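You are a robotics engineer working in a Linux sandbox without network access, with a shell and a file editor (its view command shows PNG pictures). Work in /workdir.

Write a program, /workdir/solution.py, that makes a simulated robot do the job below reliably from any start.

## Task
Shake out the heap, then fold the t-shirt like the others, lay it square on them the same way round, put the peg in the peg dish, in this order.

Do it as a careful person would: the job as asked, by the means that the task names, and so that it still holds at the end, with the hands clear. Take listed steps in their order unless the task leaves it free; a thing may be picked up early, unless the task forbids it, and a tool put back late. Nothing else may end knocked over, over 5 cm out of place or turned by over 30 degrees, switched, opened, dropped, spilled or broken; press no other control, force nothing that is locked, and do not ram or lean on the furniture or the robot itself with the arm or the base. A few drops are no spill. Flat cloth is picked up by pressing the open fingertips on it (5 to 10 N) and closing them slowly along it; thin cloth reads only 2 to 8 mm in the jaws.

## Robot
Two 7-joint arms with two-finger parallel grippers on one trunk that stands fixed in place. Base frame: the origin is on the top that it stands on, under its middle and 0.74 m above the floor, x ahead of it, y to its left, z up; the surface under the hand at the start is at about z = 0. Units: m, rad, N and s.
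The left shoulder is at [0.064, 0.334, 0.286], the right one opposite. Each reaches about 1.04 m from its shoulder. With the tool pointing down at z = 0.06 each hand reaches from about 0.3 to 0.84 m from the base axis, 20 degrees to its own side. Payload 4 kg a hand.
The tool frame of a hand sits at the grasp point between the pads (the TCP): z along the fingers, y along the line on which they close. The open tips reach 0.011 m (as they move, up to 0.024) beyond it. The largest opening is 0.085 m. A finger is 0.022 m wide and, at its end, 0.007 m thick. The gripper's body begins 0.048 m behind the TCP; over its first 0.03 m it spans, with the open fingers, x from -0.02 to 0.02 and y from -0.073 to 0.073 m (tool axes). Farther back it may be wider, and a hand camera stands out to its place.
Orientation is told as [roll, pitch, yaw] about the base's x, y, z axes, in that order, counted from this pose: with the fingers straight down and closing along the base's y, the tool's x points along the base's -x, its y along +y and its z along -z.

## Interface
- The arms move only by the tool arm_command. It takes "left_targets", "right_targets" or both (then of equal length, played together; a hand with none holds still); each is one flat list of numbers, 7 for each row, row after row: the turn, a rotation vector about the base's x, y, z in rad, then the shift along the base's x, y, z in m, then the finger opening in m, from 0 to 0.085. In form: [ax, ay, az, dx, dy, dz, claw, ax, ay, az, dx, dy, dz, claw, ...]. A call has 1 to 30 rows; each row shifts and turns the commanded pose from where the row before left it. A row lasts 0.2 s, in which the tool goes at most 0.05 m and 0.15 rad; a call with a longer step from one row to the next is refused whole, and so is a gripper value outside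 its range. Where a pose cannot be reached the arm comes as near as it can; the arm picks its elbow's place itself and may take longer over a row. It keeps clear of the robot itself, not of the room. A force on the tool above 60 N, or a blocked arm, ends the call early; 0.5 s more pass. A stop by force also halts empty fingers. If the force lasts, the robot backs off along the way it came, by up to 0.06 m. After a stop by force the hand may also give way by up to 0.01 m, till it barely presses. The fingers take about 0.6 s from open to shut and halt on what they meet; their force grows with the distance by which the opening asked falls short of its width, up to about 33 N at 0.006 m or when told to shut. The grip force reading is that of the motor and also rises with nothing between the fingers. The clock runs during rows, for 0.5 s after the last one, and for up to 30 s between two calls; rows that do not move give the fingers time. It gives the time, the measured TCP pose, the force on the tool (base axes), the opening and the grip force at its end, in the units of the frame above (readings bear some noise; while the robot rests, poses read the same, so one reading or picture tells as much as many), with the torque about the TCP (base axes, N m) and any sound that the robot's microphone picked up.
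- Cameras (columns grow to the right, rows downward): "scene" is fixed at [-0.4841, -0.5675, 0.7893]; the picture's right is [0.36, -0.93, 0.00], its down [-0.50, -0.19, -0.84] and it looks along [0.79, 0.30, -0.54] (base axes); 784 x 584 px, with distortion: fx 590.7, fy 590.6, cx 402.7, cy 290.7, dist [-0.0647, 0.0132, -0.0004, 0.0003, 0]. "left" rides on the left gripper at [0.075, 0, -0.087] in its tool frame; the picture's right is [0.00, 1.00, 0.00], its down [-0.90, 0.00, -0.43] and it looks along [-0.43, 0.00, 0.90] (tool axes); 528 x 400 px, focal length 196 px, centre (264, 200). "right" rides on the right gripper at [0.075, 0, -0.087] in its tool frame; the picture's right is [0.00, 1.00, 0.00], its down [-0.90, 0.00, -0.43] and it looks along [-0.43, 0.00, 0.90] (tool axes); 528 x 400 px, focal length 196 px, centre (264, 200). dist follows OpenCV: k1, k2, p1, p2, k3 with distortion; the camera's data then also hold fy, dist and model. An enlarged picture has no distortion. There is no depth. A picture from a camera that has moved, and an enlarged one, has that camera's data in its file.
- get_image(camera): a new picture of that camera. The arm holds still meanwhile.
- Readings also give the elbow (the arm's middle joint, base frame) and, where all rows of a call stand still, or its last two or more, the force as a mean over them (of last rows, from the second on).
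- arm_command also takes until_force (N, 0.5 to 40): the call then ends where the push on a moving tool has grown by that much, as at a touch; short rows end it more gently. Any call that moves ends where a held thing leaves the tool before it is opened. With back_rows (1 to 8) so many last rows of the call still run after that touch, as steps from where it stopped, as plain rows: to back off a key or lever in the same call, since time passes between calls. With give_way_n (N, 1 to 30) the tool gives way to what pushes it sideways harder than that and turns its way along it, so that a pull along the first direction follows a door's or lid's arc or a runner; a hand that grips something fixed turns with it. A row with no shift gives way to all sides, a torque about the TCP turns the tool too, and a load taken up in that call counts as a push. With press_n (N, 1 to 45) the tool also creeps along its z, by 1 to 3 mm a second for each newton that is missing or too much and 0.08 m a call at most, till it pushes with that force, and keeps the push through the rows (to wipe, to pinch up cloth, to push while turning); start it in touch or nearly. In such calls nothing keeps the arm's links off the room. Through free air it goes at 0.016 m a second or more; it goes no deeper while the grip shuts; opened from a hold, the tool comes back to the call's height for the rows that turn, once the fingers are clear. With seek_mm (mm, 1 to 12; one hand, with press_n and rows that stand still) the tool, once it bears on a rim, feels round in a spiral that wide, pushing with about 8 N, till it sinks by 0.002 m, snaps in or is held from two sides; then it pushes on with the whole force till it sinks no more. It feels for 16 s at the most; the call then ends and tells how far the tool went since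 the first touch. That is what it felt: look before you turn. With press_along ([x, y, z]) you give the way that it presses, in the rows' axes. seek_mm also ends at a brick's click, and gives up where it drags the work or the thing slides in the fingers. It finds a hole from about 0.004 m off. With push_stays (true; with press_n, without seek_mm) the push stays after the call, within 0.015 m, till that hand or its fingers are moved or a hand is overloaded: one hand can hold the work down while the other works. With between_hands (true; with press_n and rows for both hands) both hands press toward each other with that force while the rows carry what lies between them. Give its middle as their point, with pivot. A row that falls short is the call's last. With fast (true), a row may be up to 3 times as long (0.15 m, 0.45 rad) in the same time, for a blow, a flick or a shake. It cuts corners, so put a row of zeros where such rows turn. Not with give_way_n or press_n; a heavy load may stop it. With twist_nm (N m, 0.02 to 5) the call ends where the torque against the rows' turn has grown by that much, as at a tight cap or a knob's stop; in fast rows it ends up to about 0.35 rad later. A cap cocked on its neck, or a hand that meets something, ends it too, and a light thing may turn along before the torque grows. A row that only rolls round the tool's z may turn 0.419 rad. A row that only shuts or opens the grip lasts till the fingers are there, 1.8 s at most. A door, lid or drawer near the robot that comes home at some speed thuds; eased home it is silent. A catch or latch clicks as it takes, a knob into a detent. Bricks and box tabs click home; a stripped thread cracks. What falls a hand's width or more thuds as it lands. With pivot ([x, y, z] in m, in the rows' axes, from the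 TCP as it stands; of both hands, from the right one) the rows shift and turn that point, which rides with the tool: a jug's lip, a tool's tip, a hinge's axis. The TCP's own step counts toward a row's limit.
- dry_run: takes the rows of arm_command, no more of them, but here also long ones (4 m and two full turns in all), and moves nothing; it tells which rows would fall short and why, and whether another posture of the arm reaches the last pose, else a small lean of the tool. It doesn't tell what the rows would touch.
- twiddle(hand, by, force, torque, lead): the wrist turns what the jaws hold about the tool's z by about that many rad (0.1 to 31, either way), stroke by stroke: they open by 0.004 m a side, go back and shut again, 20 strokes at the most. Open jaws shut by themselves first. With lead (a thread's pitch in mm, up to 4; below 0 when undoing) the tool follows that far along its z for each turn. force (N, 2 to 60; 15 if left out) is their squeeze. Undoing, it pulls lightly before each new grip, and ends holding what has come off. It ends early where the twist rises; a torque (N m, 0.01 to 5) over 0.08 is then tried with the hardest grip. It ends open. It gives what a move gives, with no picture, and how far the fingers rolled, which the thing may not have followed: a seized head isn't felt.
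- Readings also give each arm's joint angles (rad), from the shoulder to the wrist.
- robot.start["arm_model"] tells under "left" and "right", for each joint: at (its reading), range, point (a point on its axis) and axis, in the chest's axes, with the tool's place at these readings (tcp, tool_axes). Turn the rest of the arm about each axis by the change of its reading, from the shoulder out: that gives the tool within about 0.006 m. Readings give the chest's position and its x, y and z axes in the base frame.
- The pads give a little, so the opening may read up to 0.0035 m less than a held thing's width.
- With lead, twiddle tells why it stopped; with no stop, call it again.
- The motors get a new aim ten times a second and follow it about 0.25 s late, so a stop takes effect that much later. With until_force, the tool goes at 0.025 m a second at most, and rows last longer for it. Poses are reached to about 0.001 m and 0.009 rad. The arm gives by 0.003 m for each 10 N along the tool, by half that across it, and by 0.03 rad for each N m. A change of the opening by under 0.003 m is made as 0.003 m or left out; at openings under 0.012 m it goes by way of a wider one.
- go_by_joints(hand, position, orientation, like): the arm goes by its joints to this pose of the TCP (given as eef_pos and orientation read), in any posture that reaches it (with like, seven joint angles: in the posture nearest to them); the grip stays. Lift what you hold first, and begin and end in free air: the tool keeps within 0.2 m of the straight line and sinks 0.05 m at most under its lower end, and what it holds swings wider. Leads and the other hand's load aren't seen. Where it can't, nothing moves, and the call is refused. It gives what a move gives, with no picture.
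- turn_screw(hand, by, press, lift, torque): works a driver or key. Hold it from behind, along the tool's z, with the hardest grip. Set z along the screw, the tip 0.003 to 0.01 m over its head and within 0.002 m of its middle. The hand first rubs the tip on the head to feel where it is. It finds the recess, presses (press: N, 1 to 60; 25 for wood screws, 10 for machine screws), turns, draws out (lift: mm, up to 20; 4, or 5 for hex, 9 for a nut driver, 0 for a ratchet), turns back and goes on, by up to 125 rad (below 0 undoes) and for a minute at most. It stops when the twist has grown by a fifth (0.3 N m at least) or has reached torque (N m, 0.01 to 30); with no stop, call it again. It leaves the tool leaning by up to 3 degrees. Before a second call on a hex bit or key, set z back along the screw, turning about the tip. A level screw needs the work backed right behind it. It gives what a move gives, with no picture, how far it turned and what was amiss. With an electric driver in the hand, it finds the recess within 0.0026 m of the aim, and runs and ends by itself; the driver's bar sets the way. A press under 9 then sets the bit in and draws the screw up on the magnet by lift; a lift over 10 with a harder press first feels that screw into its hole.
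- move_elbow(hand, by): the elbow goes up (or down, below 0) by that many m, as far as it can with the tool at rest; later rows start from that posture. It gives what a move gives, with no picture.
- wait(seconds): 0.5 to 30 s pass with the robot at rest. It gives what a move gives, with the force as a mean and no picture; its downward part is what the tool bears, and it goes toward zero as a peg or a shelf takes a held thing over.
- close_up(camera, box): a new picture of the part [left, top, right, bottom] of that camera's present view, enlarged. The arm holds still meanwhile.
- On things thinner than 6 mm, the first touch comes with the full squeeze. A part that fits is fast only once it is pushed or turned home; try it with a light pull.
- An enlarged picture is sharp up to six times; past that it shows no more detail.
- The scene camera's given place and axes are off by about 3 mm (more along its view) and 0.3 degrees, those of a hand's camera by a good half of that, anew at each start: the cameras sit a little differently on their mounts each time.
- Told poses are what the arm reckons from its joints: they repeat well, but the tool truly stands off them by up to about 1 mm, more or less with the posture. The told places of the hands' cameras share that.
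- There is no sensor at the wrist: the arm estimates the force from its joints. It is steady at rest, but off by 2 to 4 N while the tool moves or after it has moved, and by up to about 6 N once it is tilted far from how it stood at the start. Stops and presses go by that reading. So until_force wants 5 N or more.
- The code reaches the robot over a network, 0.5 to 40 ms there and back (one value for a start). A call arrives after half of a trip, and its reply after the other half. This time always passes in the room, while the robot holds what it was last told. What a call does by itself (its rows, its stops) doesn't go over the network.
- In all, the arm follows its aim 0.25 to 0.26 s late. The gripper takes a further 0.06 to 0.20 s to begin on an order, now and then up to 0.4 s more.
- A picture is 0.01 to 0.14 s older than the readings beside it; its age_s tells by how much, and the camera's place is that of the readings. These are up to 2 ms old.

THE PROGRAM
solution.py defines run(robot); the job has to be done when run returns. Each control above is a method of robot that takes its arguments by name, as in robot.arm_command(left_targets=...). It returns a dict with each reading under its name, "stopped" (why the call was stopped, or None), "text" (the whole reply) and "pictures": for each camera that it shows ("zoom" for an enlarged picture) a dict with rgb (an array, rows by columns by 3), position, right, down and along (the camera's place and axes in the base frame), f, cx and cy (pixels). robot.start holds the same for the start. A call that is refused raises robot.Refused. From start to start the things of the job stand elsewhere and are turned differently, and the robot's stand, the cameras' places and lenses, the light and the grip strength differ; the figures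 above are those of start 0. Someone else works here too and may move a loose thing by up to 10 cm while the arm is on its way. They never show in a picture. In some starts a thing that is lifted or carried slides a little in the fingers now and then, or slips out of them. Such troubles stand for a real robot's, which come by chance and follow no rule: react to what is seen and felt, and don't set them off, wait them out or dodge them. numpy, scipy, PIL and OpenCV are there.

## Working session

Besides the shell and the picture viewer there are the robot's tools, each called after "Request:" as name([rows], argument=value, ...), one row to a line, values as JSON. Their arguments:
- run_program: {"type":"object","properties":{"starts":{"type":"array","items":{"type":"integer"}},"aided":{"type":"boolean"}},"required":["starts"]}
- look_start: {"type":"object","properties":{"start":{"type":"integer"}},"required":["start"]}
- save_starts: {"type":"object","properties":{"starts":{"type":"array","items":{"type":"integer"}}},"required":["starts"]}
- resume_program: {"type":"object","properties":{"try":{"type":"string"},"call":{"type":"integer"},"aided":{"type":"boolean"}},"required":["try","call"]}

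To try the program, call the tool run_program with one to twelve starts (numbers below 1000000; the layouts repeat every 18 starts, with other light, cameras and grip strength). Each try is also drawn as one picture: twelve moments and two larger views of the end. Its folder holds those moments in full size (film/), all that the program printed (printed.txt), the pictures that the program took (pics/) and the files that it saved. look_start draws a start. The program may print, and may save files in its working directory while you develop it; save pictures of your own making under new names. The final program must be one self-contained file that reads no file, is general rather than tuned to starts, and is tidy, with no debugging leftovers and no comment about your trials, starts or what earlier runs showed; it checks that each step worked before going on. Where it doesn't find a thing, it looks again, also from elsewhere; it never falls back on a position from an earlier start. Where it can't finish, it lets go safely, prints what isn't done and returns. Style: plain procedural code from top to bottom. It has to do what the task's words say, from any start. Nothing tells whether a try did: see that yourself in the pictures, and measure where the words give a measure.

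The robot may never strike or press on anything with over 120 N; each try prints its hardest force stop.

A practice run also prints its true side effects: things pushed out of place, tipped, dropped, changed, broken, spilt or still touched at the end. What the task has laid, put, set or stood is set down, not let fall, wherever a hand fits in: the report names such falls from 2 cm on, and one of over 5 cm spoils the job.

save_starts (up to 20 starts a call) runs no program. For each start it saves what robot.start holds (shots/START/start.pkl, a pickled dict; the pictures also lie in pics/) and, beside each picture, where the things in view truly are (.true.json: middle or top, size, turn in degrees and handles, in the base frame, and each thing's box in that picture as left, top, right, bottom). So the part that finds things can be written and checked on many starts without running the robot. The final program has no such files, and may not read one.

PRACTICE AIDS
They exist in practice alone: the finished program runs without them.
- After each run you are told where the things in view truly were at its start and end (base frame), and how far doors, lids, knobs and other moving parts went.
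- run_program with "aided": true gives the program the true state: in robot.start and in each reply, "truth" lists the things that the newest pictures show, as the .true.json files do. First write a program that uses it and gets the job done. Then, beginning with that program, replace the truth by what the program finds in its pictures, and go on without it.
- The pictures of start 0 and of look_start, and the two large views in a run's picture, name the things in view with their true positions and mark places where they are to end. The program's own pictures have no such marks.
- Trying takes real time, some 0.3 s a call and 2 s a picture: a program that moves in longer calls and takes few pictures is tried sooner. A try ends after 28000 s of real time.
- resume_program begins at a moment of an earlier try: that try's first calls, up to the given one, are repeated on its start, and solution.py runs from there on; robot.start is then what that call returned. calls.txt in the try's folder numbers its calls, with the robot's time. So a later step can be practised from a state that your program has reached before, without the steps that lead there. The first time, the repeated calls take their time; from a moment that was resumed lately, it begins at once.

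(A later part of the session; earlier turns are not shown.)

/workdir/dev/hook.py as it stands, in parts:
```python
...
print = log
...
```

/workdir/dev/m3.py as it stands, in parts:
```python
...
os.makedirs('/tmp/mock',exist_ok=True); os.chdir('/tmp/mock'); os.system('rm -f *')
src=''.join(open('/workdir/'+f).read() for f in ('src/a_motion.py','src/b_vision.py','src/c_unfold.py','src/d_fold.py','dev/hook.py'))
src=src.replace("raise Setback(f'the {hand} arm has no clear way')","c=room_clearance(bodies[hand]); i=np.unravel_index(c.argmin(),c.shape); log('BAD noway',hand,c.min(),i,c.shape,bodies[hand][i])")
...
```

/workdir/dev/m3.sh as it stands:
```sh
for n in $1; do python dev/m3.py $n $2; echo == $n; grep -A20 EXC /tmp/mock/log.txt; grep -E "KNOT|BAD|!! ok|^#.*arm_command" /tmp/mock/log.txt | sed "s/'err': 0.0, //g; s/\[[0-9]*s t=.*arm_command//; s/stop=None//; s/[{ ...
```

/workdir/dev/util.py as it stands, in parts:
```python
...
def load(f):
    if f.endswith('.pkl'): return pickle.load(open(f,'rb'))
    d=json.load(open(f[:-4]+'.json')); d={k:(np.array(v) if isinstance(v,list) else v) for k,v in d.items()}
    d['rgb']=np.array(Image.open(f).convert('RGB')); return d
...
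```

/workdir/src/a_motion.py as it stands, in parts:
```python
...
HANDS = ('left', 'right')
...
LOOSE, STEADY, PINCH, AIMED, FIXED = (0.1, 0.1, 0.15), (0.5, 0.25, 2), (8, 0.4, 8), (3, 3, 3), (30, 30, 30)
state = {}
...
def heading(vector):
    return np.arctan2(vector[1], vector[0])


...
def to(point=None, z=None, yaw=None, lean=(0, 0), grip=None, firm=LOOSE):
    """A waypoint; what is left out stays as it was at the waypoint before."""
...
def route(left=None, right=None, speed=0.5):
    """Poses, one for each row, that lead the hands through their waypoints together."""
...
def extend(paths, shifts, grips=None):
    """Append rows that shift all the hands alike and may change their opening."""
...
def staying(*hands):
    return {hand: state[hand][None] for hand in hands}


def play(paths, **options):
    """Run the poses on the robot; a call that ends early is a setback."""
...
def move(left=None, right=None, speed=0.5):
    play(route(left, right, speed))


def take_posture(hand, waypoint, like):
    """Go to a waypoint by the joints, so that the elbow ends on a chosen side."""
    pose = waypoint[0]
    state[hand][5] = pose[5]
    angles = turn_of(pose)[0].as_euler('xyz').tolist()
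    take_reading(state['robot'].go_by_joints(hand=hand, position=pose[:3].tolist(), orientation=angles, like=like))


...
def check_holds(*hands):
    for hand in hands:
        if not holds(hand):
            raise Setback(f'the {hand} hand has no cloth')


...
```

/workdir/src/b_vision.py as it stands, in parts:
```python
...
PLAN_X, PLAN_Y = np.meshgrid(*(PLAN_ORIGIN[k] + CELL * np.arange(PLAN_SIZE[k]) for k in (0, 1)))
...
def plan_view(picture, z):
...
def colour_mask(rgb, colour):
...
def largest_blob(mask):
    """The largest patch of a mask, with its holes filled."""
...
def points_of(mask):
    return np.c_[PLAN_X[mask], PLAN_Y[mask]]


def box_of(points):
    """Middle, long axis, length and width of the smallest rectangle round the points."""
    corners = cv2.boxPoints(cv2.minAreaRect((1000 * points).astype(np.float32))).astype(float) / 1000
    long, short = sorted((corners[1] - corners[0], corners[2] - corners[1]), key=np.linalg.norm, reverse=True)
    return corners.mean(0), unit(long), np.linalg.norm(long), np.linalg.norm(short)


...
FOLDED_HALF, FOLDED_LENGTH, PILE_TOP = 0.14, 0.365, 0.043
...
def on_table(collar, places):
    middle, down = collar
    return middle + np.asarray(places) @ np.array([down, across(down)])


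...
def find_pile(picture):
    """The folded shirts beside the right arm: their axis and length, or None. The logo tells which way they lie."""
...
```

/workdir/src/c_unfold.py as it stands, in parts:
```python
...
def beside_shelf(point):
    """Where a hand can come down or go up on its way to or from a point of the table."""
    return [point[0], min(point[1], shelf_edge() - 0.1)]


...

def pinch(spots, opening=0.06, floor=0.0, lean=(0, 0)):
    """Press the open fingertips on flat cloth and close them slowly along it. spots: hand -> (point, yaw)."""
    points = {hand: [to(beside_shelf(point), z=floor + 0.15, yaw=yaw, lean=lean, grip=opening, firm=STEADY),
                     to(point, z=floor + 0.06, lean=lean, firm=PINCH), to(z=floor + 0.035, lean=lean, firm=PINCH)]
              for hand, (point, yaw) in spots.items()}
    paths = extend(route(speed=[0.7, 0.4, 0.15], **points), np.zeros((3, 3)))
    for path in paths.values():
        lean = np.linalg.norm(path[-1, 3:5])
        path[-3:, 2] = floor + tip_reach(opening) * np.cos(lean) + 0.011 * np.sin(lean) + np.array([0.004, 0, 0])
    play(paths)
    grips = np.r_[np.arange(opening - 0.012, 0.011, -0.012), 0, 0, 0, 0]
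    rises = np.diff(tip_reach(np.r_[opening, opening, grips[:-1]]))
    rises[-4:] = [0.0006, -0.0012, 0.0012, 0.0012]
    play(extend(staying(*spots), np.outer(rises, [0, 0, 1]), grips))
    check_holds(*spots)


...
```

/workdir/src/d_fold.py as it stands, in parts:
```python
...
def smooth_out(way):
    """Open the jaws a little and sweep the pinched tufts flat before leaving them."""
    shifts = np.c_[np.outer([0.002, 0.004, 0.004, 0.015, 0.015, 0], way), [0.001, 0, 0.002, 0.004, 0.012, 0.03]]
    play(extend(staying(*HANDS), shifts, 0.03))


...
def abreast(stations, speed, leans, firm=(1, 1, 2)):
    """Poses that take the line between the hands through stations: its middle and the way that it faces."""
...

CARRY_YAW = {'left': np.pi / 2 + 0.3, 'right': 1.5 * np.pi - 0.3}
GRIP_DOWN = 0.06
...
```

```bash
cd /workdir && python - <<'E'
s=open('src/d_fold.py').read()
i=s.index('CARRY_YAW = ')
s=s[:i]+'''CARRY_YAW = {'left': np.pi / 2 + 0.3, 'right': 1.5 * np.pi + 0.1}
GRIP_DOWN = 0.06


def lift_folded(axis):
    """Take the folded shirt, which lies face down, by its shoulders and hem, and turn it to face the robot."""
    spots = {hand: (on_table(axis, [GRIP_DOWN, side * (FOLDED_HALF - 0.022)]), heading(axis[1]) + CARRY_YAW[hand])
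             for hand, side in zip(HANDS, (1, -1))}
    point, yaw = spots['right']
    take_posture('right', to(point + [0.03, -0.1], z=0.17, yaw=yaw, lean=(0.7, 0)), [1.05, 0.3, -0.1, 2.35, 1.4, 0.7, -2.2])
    point, yaw = spots['left']
    move(left=[to(point - [0.08, 0], z=0.25, yaw=yaw + 0.4, lean=(0.1, -0.3)), to(point, z=0.15, yaw=yaw, firm=STEADY)])
    pinch(spots, 0.07, leans={'left': (0.1, -0.03), 'right': (0.65, -0.03)})
    x, y = on_table(axis, [GRIP_DOWN, 0])
    stations = [(x - 0.01, y - 0.05, 0.16, -1.4), (x - 0.02, y - 0.1, 0.3, -1.0), (0.42, y - 0.15, 0.38, -0.4)]
    play(abreast(stations, 0.3, [(0.1, -0.3), (0.55, -0.1)]))
    check_holds(*HANDS)


def lay_on_pile(pile, goal):
    """Swing the hanging shirt back over the pile, let it down there and draw it forward to its place."""
    facing = heading(-pile[1])
    rear = pile[0][0] - np.interp(pile[0][1], [-0.65, -0.57], [0.09, 0.14])

    def stations(places):
        return [(*on_table(pile, [down, 0]), z, facing) for down, z in places]

    leans = [(-0.3, -1.15), (0.2, -0.2)]
    play(abreast([(0.36, pile[0][1] + 0.14, 0.38, 0)] + stations([(rear - 0.16, 0.38), (rear, 0.38)]), 0.3, leans))
    check_holds(*HANDS)
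    swing = extend(staying(*HANDS), np.outer([0.08, 0.08, 0, -0.08, -0.08], np.r_[-pile[1], 0]))
    places = [(rear, 0.33), (rear - 0.04, 0.22), (rear - 0.1, 0.16)]
    fall = abreast(stations(places), 1, [state[hand][3:5] for hand in HANDS], AIMED)
    play({hand: np.r_[swing[hand], fall[hand]] for hand in HANDS})
    play(abreast(stations([(goal, PILE_TOP + 0.036)]), 0.15, [(0, -0.6), (0, 0.2)]))
    smooth_out(-pile[1])
'''
open('src/d_fold.py','w').write(s)
s=open('src/c_unfold.py').read()
i,j=s.index("def pinch("),s.index("    paths = extend(route(speed=[0.7, 0.4, 0.15]")
s=s[:i]+'''def pinch(spots, opening=0.06, floor=0.0, leans=None):
    """Press the open fingertips on flat cloth and close them slowly along it. spots: hand -> (point, yaw)."""
    points = {}
    for hand, (point, yaw) in spots.items():
        lean, firmness = (leans[hand], AIMED) if leans else ((0, 0), STEADY)
        points[hand] = [to(beside_shelf(point), z=floor + 0.15, yaw=yaw, lean=lean, grip=opening, firm=firmness),
                        to(point, z=floor + 0.06, lean=lean, firm=PINCH), to(z=floor + 0.035, lean=lean, firm=PINCH)]
'''+s[j:]
open('src/c_unfold.py','w').write(s)
E
bash dev/m3.sh "12 14 0 2 6" "lift_folded|lay_on_pile" "lift_folded|lay_on_pile|KNOT r|BAD" 2>&1 | cut -c1-190
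```

```text
== 12
#20 attempt>lift_folded rows=7 !! ok dt=2.4 arm=0.170 left room 0.037, j6 1.15, lim 0.304
KNOT r [ 0.33 -0.06 0.15 0.58 -0.09 3.24] [ 0.38 0.83 -1.33 2.21 1.36 1.48 -2.35]
KNOT r [ 0.33 -0.06 0.06 0.52 -0.04 3.24] [ 0.4 1.03 -1.19 2.29 1.61 1.41 -2.52]
KNOT r [ 0.33 -0.06 0.04 0.52 -0.04 3.24] [ 0.43 1.09 -1.13 2.3 1.68 1.42 -2.58]
#21 attempt>lift_folded>pinch rows=7 !! ok dt=2.0 arm=0.130 left room 0.033, j6 0.967, lim 0.475, right room 0.062, j6 1.386, lim 0.096
#22 attempt>lift_folded>pinch rows=9 !! ok dt=2.3 arm=0.130 left room 0.033, j6 0.967, lim 0.475, right room 0.062, j6 1.397, lim 0.208
KNOT r [ 0.32 -0.13 0.16 0.38 -0.06 3.43] [-0.03 0.72 -1.55 2.33 1.2 1.28 -1.93]
KNOT r [ 0.32 -0.23 0.3 0.37 -0.04 3.82] [-0.68 0.77 -2.3 2.18 0.9 1.66 -1.11]
KNOT r [ 0.37 -0.32 0.38 0.65 0.33 4.36] [-0.92 1.24 -2.92 2.19 1.07 1.98 -0.38]
#23 attempt>lift_folded rows=9 !! ok dt=2.4 arm=0.179 left room 0.037, j6 1.002, lim 0.49, right room 0.088, j6 1.304, lim -0.002
KNOT r [ 0.36 -0.63 0.38 1. -0.61 2.8 ] [-1.39 1.44 -2.9 2.47 1.72 2.23 -1.01]
KNOT r [ 0.25 -0.77 0.38 1.03 -0.89 4.88] [-1.91 1.77 -2.87 2.42 1.94 1.8 1.74]
KNOT r [ 0.09 -0.77 0.38 0.64 -0.81 4.93] [-2.23 1.58 -2.97 2.18 1.53 2.01 1.99]
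#24 attempt>lay_on_pile rows=17 !! ok dt=4.8 arm=0.175 left room 0.094, j6 0.713, lim 0.583, right room 0.119, j6 1.665, lim -0.002
KNOT r [ 0.09 -0.77 0.33 0.64 -0.81 4.82] [-2.29 1.73 -2.83 2.22 1.64 1.88 2. ]
KNOT r [ 0.13 -0.77 0.22 0.64 -0.76 4.81] [-2.23 1.98 -2.68 2.38 1.83 1.87 2.02]
KNOT r [ 0.19 -0.77 0.16 0.62 -0.68 4.81] [-2.09 2.08 -2.52 2.41 2.03 1.88 1.98]
#25 attempt>lay_on_pile rows=9 !! ok dt=2.3 arm=0.138 left room 0.108, j6 0.701, lim 1.022, right room 0.049, j6 1.846, lim 0.097
KNOT r [ 0.18 -0.77 0.08 0.53 -0.12 4.86] [-2.08 2.07 -2.45 1.96 1.72 1.97 2.13]
#26 attempt>lay_on_pile rows=3 !! ok dt=1.1 arm=0.143 left room 0.119, j6 0.54, lim 1.003, right room 0.051, j6 1.892, lim 0.059
#27 attempt>lay_on_pile>smooth_out rows=7 !! ok dt=1.9 arm=0.143 left room 0.117, j6 0.54, lim 1.0, right room 0.052, j6 1.961, lim 0.059
== 14
#20 attempt>lift_folded rows=7 !! ok dt=2.3 arm=0.169 left room 0.042, j6 1.286, lim 0.406
KNOT r [ 0.37 -0.07 0.15 0.62 -0.04 3.23] [ 1.04 0.37 -0.1 2.28 1.26 0.65 -2.14]
KNOT r [ 0.37 -0.07 0.06 0.45 -0.05 3.24] [ 0.95 0.58 -0.07 2.26 1.38 0.45 -2.21]
KNOT r [ 0.37 -0.07 0.04 0.41 -0.06 3.24] [ 0.93 0.64 -0.06 2.24 1.42 0.4 -2.23]
#21 attempt>lift_folded>pinch rows=7 !! ok dt=2.1 arm=0.147 left room 0.031, j6 1.066, lim 0.552, right room 0.075, j6 0.367, lim 0.075
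#22 attempt>lift_folded>pinch rows=9 !! ok dt=2.3 arm=0.147 left room 0.031, j6 1.066, lim 0.552, right room 0.075, j6 0.367, lim 0.288
KNOT r [ 0.36 -0.14 0.16 0.52 -0.13 3.42] [ 0.87 0.26 -0.14 2.34 1.05 0.64 -1.62]
KNOT r [ 0.37 -0.24 0.3 0.65 -0.19 3.81] [ 0.76 -0.19 -0.09 2.29 0.79 0.89 -0.65]
KNOT r [ 0.37 -0.33 0.38 0.69 -0.34 4.38] [ 0.82 -0.37 0.1 2.19 0.83 1.13 0.22]
#23 attempt>lift_folded rows=9 !! ok dt=2.6 arm=0.181 left room 0.036, j6 1.089, lim 0.565, right room 0.1, j6 0.401, lim 0.192
KNOT r [ 0.36 -0.64 0.38 0.31 -0.29 4.8 ] [ 1.13 -0.63 1.15 1.73 0.86 1.37 1.65]
KNOT r [ 0.25 -0.78 0.38 0.22 -0.23 4.81] [ 1.05 -0.82 1.25 1.44 0.95 1.6 2.08]
KNOT r [ 0.09 -0.78 0.38 0.14 -0.06 4.8 ] [ 0.83 -0.9 1.21 1.3 0.89 1.88 2.38]
#24 attempt>lay_on_pile rows=12 !! ok dt=3.0 arm=0.142 left room 0.123, j6 0.664, lim 0.586, right room 0.116, j6 1.119, lim 0.155
KNOT r [ 0.09 -0.78 0.33 0.14 -0.06 4.81] [ 0.78 -1. 1.19 1.47 0.96 1.8 2.33]
KNOT r [ 0.13 -0.78 0.22 0.14 -0.05 4.81] [ 0.84 -1.14 1.32 1.7 1.08 1.6 2.17]
KNOT r [ 0.19 -0.78 0.16 0.14 -0.03 4.81] [ 0.99 -1.2 1.43 1.75 1.17 1.49 2.04]
#25 attempt>lay_on_pile rows=9 !! ok dt=2.3 arm=0.128 left room 0.141, j6 0.633, lim 1.049, right room 0.112, j6 1.478, lim 0.155
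KNOT r [ 0.22 -0.78 0.08 -0.01 0.25 4.81] [ 1.26 -1.34 1.65 1.46 1.11 1.64 2.11]
#26 attempt>lay_on_pile rows=3 !! ok dt=1.1 arm=0.166 left room 0.119, j6 0.483, lim 0.985, right room 0.035, j6 1.493, lim 0.402
#27 attempt>lay_on_pile>smooth_out rows=7 !! ok dt=1.9 arm=0.166 left room 0.117, j6 0.483, lim 0.978, right room 0.033, j6 1.638, lim 0.334
== 0
#19 attempt>lift_folded rows=7 !! ok dt=2.2 arm=0.169 left room 0.06, j6 1.167, lim 0.517
KNOT r [ 0.37 -0.07 0.15 0.64 -0.02 3.23] [ 1.04 0.37 -0.1 2.29 1.3 0.64 -2.19]
KNOT r [ 0.37 -0.07 0.06 0.47 -0.05 3.24] [ 0.96 0.59 -0.07 2.26 1.42 0.47 -2.26]
KNOT r [ 0.37 -0.07 0.04 0.43 -0.05 3.24] [ 0.94 0.65 -0.06 2.24 1.46 0.42 -2.29]
#20 attempt>lift_folded>pinch rows=7 !! ok dt=2.1 arm=0.206 left room 0.036, j6 1.002, lim 0.737, right room 0.074, j6 0.395, lim 0.081
#21 attempt>lift_folded>pinch rows=9 !! ok dt=2.3 arm=0.206 left room 0.036, j6 1.002, lim 0.737, right room 0.074, j6 0.395, lim 0.291
KNOT r [ 0.36 -0.14 0.16 0.53 -0.12 3.42] [ 0.88 0.26 -0.14 2.34 1.07 0.64 -1.64]
KNOT r [ 0.37 -0.23 0.3 0.65 -0.18 3.81] [ 0.77 -0.18 -0.1 2.28 0.8 0.89 -0.67]
KNOT r [ 0.37 -0.33 0.38 0.7 -0.33 4.38] [ 0.82 -0.37 0.09 2.19 0.83 1.13 0.2 ]
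#22 attempt>lift_folded rows=9 !! ok dt=2.6 arm=0.227 left room 0.037, j6 1.022, lim 0.678, right room 0.099, j6 0.42, lim 0.195
KNOT r [ 0.36 -0.64 0.38 0.31 -0.29 4.8 ] [ 1.13 -0.62 1.14 1.74 0.86 1.38 1.64]
KNOT r [ 0.25 -0.78 0.38 0.22 -0.23 4.81] [ 1.04 -0.82 1.24 1.46 0.95 1.6 2.07]
KNOT r [ 0.09 -0.78 0.38 0.14 -0.06 4.8 ] [ 0.82 -0.9 1.2 1.31 0.89 1.88 2.37]
#23 attempt>lay_on_pile rows=12 !! ok dt=3.0 arm=0.142 left room 0.132, j6 0.518, lim 0.689, right room 0.115, j6 1.118, lim 0.153
KNOT r [ 0.09 -0.78 0.33 0.14 -0.06 4.81] [ 0.77 -1.01 1.18 1.48 0.96 1.8 2.32]
KNOT r [ 0.13 -0.78 0.22 0.14 -0.05 4.81] [ 0.84 -1.14 1.31 1.71 1.08 1.6 2.16]
KNOT r [ 0.19 -0.78 0.16 0.14 -0.03 4.81] [ 0.99 -1.2 1.43 1.76 1.17 1.5 2.02]
#24 attempt>lay_on_pile rows=9 !! ok dt=2.4 arm=0.129 left room 0.148, j6 0.421, lim 1.06, right room 0.112, j6 1.479, lim 0.153
KNOT r [ 0.27 -0.78 0.08 0. 0.24 4.81] [ 1.35 -1.35 1.65 1.42 1.11 1.62 2.06]
#25 attempt>lay_on_pile rows=4 !! ok dt=1.3 arm=0.195 left room 0.116, j6 0.402, lim 0.976, right room 0.035, j6 1.488, lim 0.422
#26 attempt>lay_on_pile>smooth_out rows=7 !! ok dt=1.9 arm=0.222 left room 0.113, j6 0.402, lim 0.963, right room 0.033, j6 1.618, lim 0.349
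== 2
#19 attempt>lift_folded rows=8 !! ok dt=2.3 arm=0.169 left room 0.088, j6 1.181, lim 0.455
KNOT r [ 0.37 -0.01 0.15 0.66 -0. 3.24] [ 1.1 0.45 -0.14 2.16 1.26 0.72 -2.19]
KNOT r [ 0.37 -0.01 0.06 0.53 -0.04 3.24] [ 1.04 0.66 -0.12 2.13 1.34 0.59 -2.26]
KNOT r [ 0.37 -0.01 0.04 0.5 -0.05 3.24] [ 1.03 0.71 -0.11 2.11 1.37 0.55 -2.29]
#20 attempt>lift_folded>pinch rows=7 !! ok dt=1.9 arm=0.212 left room 0.058, j6 0.907, lim 0.639, right room 0.072, j6 0.519, lim 0.215
#21 attempt>lift_folded>pinch rows=9 !! ok dt=2.3 arm=0.212 left room 0.058, j6 0.907, lim 0.639, right room 0.072, j6 0.519, lim 0.416
KNOT r [ 0.36 -0.08 0.16 0.55 -0.11 3.42] [ 0.93 0.35 -0.22 2.21 1.04 0.74 -1.7 ]
KNOT r [ 0.37 -0.17 0.3 0.66 -0.14 3.81] [ 0.77 -0.09 -0.22 2.21 0.79 0.92 -0.8 ]
KNOT r [ 0.37 -0.27 0.38 0.74 -0.24 4.38] [ 0.8 -0.33 -0.05 2.17 0.8 1.08 0.08]
#22 attempt>lift_folded rows=9 !! ok dt=2.6 arm=0.227 left room 0.059, j6 0.93, lim 0.651, right room 0.097, j6 0.548, lim 0.305
KNOT r [ 0.36 -0.58 0.38 0.27 -0.33 4.8 ] [ 1.02 -0.46 1.04 1.82 0.74 1.31 1.58]
KNOT r [ 0.28 -0.72 0.38 0.23 -0.24 4.81] [ 1.01 -0.69 1.23 1.59 0.83 1.49 1.96]
KNOT r [ 0.12 -0.72 0.38 0.08 -0.08 4.8 ] [ 0.77 -0.78 1.17 1.5 0.78 1.79 2.22]
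#23 attempt>lay_on_pile rows=12 !! ok dt=3.0 arm=0.143 left room 0.156, j6 0.541, lim 0.718, right room 0.117, j6 1.078, lim 0.229
KNOT r [ 0.12 -0.72 0.33 0.07 -0.08 4.81] [ 0.74 -0.89 1.16 1.67 0.86 1.72 2.16]
KNOT r [ 0.16 -0.72 0.22 0.07 -0.08 4.81] [ 0.86 -1. 1.34 1.89 1. 1.49 1.98]
KNOT r [ 0.22 -0.72 0.16 0.06 -0.07 4.81] [ 1.06 -1.05 1.49 1.93 1.12 1.38 1.82]
#24 attempt>lay_on_pile rows=9 !! ok dt=2.4 arm=0.128 left room 0.162, j6 0.481, lim 1.154, right room 0.113, j6 1.354, lim 0.229
KNOT r [ 0.27 -0.72 0.08 -0.04 0.21 4.8 ] [ 1.35 -1.23 1.73 1.64 1.05 1.48 1.9 ]
#25 attempt>lay_on_pile rows=4 !! ok dt=1.3 arm=0.205 left room 0.117, j6 0.382, lim 1.095, right room 0.046, j6 1.362, lim 0.564
#26 attempt>lay_on_pile>smooth_out rows=7 !! ok dt=1.9 arm=0.223 left room 0.114, j6 0.382, lim 1.086, right room 0.044, j6 1.476, lim 0.482
== 6
#19 attempt>lift_folded rows=8 !! ok dt=2.4 arm=0.152 left room 0.092, j6 1.129, lim 0.566
KNOT r [ 0.37 0.04 0.15 0.66 -0. 3.24] [ 1.13 0.53 -0.17 2. 1.16 0.8 -2.1 ]
KNOT r [ 0.37 0.04 0.06 0.56 -0.04 3.24] [ 1.09 0.72 -0.15 1.98 1.23 0.67 -2.18]
KNOT r [ 0.37 0.04 0.04 0.53 -0.04 3.24] [ 1.09 0.77 -0.14 1.97 1.26 0.64 -2.22]
#20 attempt>lift_folded>pinch rows=7 !! ok dt=1.9 arm=0.210 left room 0.072, j6 0.819, lim 0.604, right room 0.071, j6 0.605, lim 0.358
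#21 attempt>lift_folded>pinch rows=9 !! ok dt=2.3 arm=0.214 left room 0.072, j6 0.819, lim 0.604, right room 0.071, j6 0.605, lim 0.558
KNOT r [ 0.36 -0.03 0.16 0.55 -0.1 3.42] [ 0.97 0.43 -0.26 2.07 0.99 0.82 -1.68]
KNOT r [ 0.37 -0.12 0.3 0.64 -0.13 3.81] [ 0.79 0.02 -0.31 2.09 0.78 0.99 -0.86]
KNOT r [ 0.37 -0.22 0.38 0.75 -0.21 4.38] [ 0.76 -0.23 -0.19 2.11 0.78 1.11 -0.03]
#22 attempt>lift_folded rows=9 !! ok dt=2.5 arm=0.227 left room 0.074, j6 0.847, lim 0.615, right room 0.096, j6 0.637, lim 0.427
KNOT r [ 0.36 -0.53 0.38 0.19 -0.38 4.8 ] [ 0.76 -0.24 0.84 1.83 0.56 1.27 1.62]
KNOT r [ 0.3 -0.67 0.38 0.22 -0.27 4.81] [ 0.85 -0.41 1.29 1.69 0.56 1.27 2.05]
KNOT r [ 0.14 -0.67 0.38 -0.07 -0.17 4.79] [ 0.61 -0.47 1.2 1.67 0.62 1.61 2.24]
#23 attempt>lay_on_pile rows=12 !! ok dt=3.1 arm=0.132 left room 0.167, j6 0.537, lim 0.742, right room 0.126, j6 1.102, lim 0.393
KNOT r [ 0.14 -0.67 0.33 -0.08 -0.16 4.81] [ 0.64 -0.58 1.22 1.83 0.72 1.53 2.16]
KNOT r [ 0.18 -0.67 0.22 -0.07 -0.16 4.81] [ 0.92 -0.63 1.51 2.05 0.85 1.24 1.93]
KNOT r [ 0.24 -0.67 0.16 -0.07 -0.17 4.81] [ 1.25 -0.7 1.75 2.08 1. 1.13 1.68]
#24 attempt>lay_on_pile rows=9 !! BAD dt=2.9 arm=0.119 left room 0.168, j6 0.488, lim 1.048, right room 0.119, j6 1.047, lim 0.393
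KNOT r [ 0.28 -0.67 0.08 -0.05 0.08 4.8 ] [ 1.41 -0.92 2. 1.91 0.93 1.1 1.82]
#25 attempt>lay_on_pile rows=3 !! ok dt=1.1 arm=0.209 left room 0.117, j6 0.361, lim 1.128, right room 0.082, j6 1.051, lim 0.464
#26 attempt>lay_on_pile>smooth_out rows=7 !! ok dt=1.9 arm=0.224 left room 0.114, j6 0.361, lim 1.171, right room 0.08, j6 1.09, lim 0.617
```

```bash
cd /workdir && python - <<'E'
s=open('src/d_fold.py').read()
s=s.replace("to(point + [0.03, -0.1], z=0.17, yaw=yaw, lean=(0.7, 0)), [1.05, 0.3, -0.1, 2.35, 1.4, 0.7, -2.2]","to([0.41, point[1] - 0.1], z=0.2, yaw=yaw, lean=(0.65, 0)), [1.0, 0.2, -0.05, 2.3, 1.2, 0.65, -2.0]")
s=s.replace("[0.09, 0.14]","[0.09, 0.15]")
open('src/d_fold.py','w').write(s)
E
bash dev/m3.sh "12 14 0 2 6" "lift_folded|lay_on_pile" "lift_folded|lay_on_pile|BAD" 2>&1 | cut -c1-190; cat dev/t4.py dev/t8.py; python - <<'E'
import sys; sys.path.insert(0,'/workdir/dev')
from util import *
import glob
print(glob.glob('/workdir/runs/011_start23/*.pkl'))
E
```

```text
== 12
#20 attempt>lift_folded rows=8 !! ok dt=2.7 arm=0.133 left room 0.037, j6 1.114, lim 0.303
#21 attempt>lift_folded>pinch rows=7 !! ok dt=2.0 arm=0.135 left room 0.024, j6 1.053, lim 0.36, right room 0.075, j6 0.409, lim 0.131
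#22 attempt>lift_folded>pinch rows=9 !! ok dt=2.3 arm=0.135 left room 0.024, j6 1.053, lim 0.36, right room 0.075, j6 0.409, lim 0.244
#23 attempt>lift_folded rows=9 !! ok dt=2.7 arm=0.165 left room 0.029, j6 1.075, lim 0.385, right room 0.099, j6 0.447, lim 0.163
#24 attempt>lay_on_pile rows=12 !! ok dt=2.9 arm=0.143 left room 0.103, j6 0.766, lim 0.563, right room 0.117, j6 1.157, lim 0.136
#25 attempt>lay_on_pile rows=9 !! ok dt=2.3 arm=0.128 left room 0.114, j6 0.761, lim 0.957, right room 0.113, j6 1.512, lim 0.136
#26 attempt>lay_on_pile rows=3 !! ok dt=1.1 arm=0.157 left room 0.118, j6 0.715, lim 0.96, right room 0.034, j6 1.531, lim 0.348
#27 attempt>lay_on_pile>smooth_out rows=7 !! ok dt=1.9 arm=0.157 left room 0.114, j6 0.715, lim 0.954, right room 0.032, j6 1.692, lim 0.291
== 14
#20 attempt>lift_folded rows=8 !! ok dt=2.5 arm=0.152 left room 0.037, j6 1.316, lim 0.411
#21 attempt>lift_folded>pinch rows=7 !! ok dt=1.9 arm=0.144 left room 0.03, j6 1.116, lim 0.509, right room 0.075, j6 0.376, lim 0.135
#22 attempt>lift_folded>pinch rows=9 !! ok dt=2.3 arm=0.144 left room 0.03, j6 1.116, lim 0.509, right room 0.075, j6 0.376, lim 0.283
#23 attempt>lift_folded rows=9 !! ok dt=2.6 arm=0.175 left room 0.035, j6 1.138, lim 0.525, right room 0.099, j6 0.405, lim 0.188
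#24 attempt>lay_on_pile rows=12 !! ok dt=3.0 arm=0.142 left room 0.129, j6 0.699, lim 0.554, right room 0.115, j6 1.123, lim 0.149
#25 attempt>lay_on_pile rows=9 !! ok dt=2.3 arm=0.128 left room 0.145, j6 0.675, lim 1.039, right room 0.112, j6 1.486, lim 0.149
#26 attempt>lay_on_pile rows=3 !! ok dt=1.1 arm=0.165 left room 0.12, j6 0.534, lim 0.971, right room 0.035, j6 1.502, lim 0.395
#27 attempt>lay_on_pile>smooth_out rows=7 !! ok dt=1.9 arm=0.165 left room 0.118, j6 0.534, lim 0.964, right room 0.033, j6 1.645, lim 0.328
== 0
#19 attempt>lift_folded rows=8 !! ok dt=2.4 arm=0.153 left room 0.059, j6 1.167, lim 0.522
#20 attempt>lift_folded>pinch rows=7 !! ok dt=1.9 arm=0.198 left room 0.042, j6 1.017, lim 0.7, right room 0.074, j6 0.38, lim 0.144
#21 attempt>lift_folded>pinch rows=9 !! ok dt=2.3 arm=0.198 left room 0.042, j6 1.017, lim 0.7, right room 0.074, j6 0.38, lim 0.294
#22 attempt>lift_folded rows=9 !! ok dt=2.6 arm=0.227 left room 0.043, j6 1.036, lim 0.666, right room 0.099, j6 0.411, lim 0.198
#23 attempt>lay_on_pile rows=12 !! ok dt=3.0 arm=0.142 left room 0.139, j6 0.539, lim 0.676, right room 0.115, j6 1.119, lim 0.151
#24 attempt>lay_on_pile rows=9 !! ok dt=2.4 arm=0.128 left room 0.158, j6 0.453, lim 1.067, right room 0.112, j6 1.481, lim 0.151
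#25 attempt>lay_on_pile rows=4 !! ok dt=1.3 arm=0.194 left room 0.116, j6 0.395, lim 0.982, right room 0.035, j6 1.49, lim 0.42
#26 attempt>lay_on_pile>smooth_out rows=7 !! ok dt=1.9 arm=0.219 left room 0.114, j6 0.395, lim 0.969, right room 0.033, j6 1.62, lim 0.347
== 2
#19 attempt>lift_folded rows=8 !! ok dt=2.4 arm=0.153 left room 0.084, j6 1.195, lim 0.459
#20 attempt>lift_folded>pinch rows=7 !! ok dt=1.9 arm=0.198 left room 0.069, j6 0.934, lim 0.575, right room 0.073, j6 0.464, lim 0.278
#21 attempt>lift_folded>pinch rows=9 !! ok dt=2.3 arm=0.198 left room 0.069, j6 0.934, lim 0.575, right room 0.073, j6 0.464, lim 0.429
#22 attempt>lift_folded rows=9 !! ok dt=2.6 arm=0.224 left room 0.069, j6 0.957, lim 0.589, right room 0.098, j6 0.505, lim 0.311
#23 attempt>lay_on_pile rows=12 !! ok dt=3.0 arm=0.147 left room 0.166, j6 0.592, lim 0.698, right room 0.117, j6 1.087, lim 0.215
#24 attempt>lay_on_pile rows=9 !! ok dt=2.4 arm=0.133 left room 0.174, j6 0.551, lim 1.151, right room 0.112, j6 1.375, lim 0.215
#25 attempt>lay_on_pile rows=4 !! ok dt=1.3 arm=0.208 left room 0.119, j6 0.408, lim 1.1, right room 0.044, j6 1.384, lim 0.542
#26 attempt>lay_on_pile>smooth_out rows=7 !! ok dt=1.9 arm=0.218 left room 0.116, j6 0.408, lim 1.092, right room 0.042, j6 1.498, lim 0.461
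== 6
#19 attempt>lift_folded rows=9 !! ok dt=2.5 arm=0.142 left room 0.085, j6 1.052, lim 0.577
#20 attempt>lift_folded>pinch rows=7 !! ok dt=1.9 arm=0.197 left room 0.08, j6 0.835, lim 0.541, right room 0.072, j6 0.555, lim 0.413
#21 attempt>lift_folded>pinch rows=9 !! ok dt=2.3 arm=0.203 left room 0.08, j6 0.835, lim 0.541, right room 0.072, j6 0.555, lim 0.567
#22 attempt>lift_folded rows=9 !! ok dt=2.5 arm=0.219 left room 0.084, j6 0.862, lim 0.553, right room 0.097, j6 0.594, lim 0.425
#23 attempt>lay_on_pile rows=12 !! ok dt=3.0 arm=0.139 left room 0.176, j6 0.595, lim 0.725, right room 0.126, j6 1.105, lim 0.377
#24 attempt>lay_on_pile rows=9 !! ok dt=2.9 arm=0.126 left room 0.178, j6 0.563, lim 1.047, right room 0.119, j6 1.084, lim 0.377
#25 attempt>lay_on_pile rows=3 !! ok dt=1.1 arm=0.215 left room 0.119, j6 0.398, lim 1.131, right room 0.081, j6 1.089, lim 0.479
#26 attempt>lay_on_pile>smooth_out rows=7 !! ok dt=1.9 arm=0.221 left room 0.116, j6 0.398, lim 1.178, right room 0.079, j6 1.129, lim 0.629
import sys; sys.path.insert(0,'/workdir/dev'); from util import *
exec(''.join(open('/workdir/src/'+f).read() for f in ('a_motion.py','b_vision.py','c_unfold.py','d_fold.py','f_job.py')))
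np.set_printoptions(precision=3,suppress=True,linewidth=200)
def log(*a): print('    ',*a)
for name in 'fold_in_half lay_open fold_sides take_heap draw_out pinch'.split():
    globals()[name]=(lambda name: lambda *a: print('  ->',name,*a))(name)
for f in sys.argv[1:]:
    p=load(f); state['corner']=p['corner']; print(f)
    look=lambda: (p,shirt_mask(p))
    r=advance()
    if r: print('  -> folded',r)
import sys; sys.path.insert(0,'/workdir/dev')
from util import *
exec(''.join(open('/workdir/src/'+f).read() for f in ('a_motion.py','b_vision.py','c_unfold.py')))
np.set_printoptions(precision=3,suppress=True,linewidth=220)
for f in sys.argv[1:]:
    p=load(f); state['corner']=p['corner']; m=shirt_mask(p); b=outline_of(m); c=find_collar(b)
    if not c: print(f,'no collar'); continue
    P=on_shirt(c,b); print(f[5:],c[0],c[1],'neck',[round(float(neckline_depth(p,c,s)),3) for s in (1,-1)])
    A=np.arange(0.07,0.67,0.06)
    print('  b+',np.array([P[abs(P[:,0]-a)<0.004,1].max(initial=0) for a in A])); print('  b-',np.array([P[abs(P[:,0]-a)<0.004,1].min(initial=0) for a in A]))
    print('  corners',P[corners_of(b,10,0.7)].round(3).tolist())
['/workdir/runs/011_start23/p062_look_rightz.pkl', '/workdir/runs/011_start23/p061_overview_right.pkl', '/workdir/runs/011_start23/p051_look_rightz.pkl', '/workdir/runs/011_start23/p058_x_right.pkl', '/workdir/runs/011_start23/p050_overview_right.pkl']
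```

```bash
cd /workdir && python dev/show.py a 2 0 raw runs/011_start23/p058_x_right.pkl runs/011_start23/p061_overview_right.pkl; grep -n "p0\|#58\|#57" runs/011_start23/log.txt | head -5; python - <<'E'
import sys; sys.path.insert(0,'/workdir/dev'); from util import *
exec(''.join(open('/workdir/src/'+f).read() for f in ('a_motion.py','b_vision.py','c_unfold.py')))
p=load('/workdir/runs/011_start23/p058_x_right.pkl'); state['corner']=p['corner']; print(p['poses']['right'],find_pile(p))
rgb=plan_view(p,0.043); print('logo',points_of(largest_blob(colour_mask(rgb,'yellow')&(PLAN_X<0.33))).mean(0))
print(box_of(points_of(largest_blob(colour_mask(plan_view(p,0.012),'red')&(PLAN_Y<-0.2)))))
print(box_of(points_of(largest_blob(colour_mask(plan_view(p,0.025),'yellow')&(PLAN_Y<-0.2)))))
E
```

```text
25:#57 [1444s t=140.4 cpu=0.05] arm_command  rows=7 stop=None 
28:#58 [1446s t=0.0 cpu=0.00] get_image photograph 
[ 0.2497     -0.5877      0.4195      0.08340186 -0.03159133  3.12173916
  0.085     ] ((array([ 0.35260803, -0.59065611]), array([-0.99788012, -0.06507894])), np.float64(0.3591500884732275))
logo [ 0.16386099 -0.68543049]
(array([ 0.45123584, -0.5584245 ]), array([0.87415714, 0.48564318]), np.float64(0.08255929830037086), np.float64(0.016706110904295992))
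(array([ 0.49934396, -0.69063049]), array([ 0.47885228, -0.87789549]), np.float64(0.13296124085435732), np.float64(0.10965715010369946))
```

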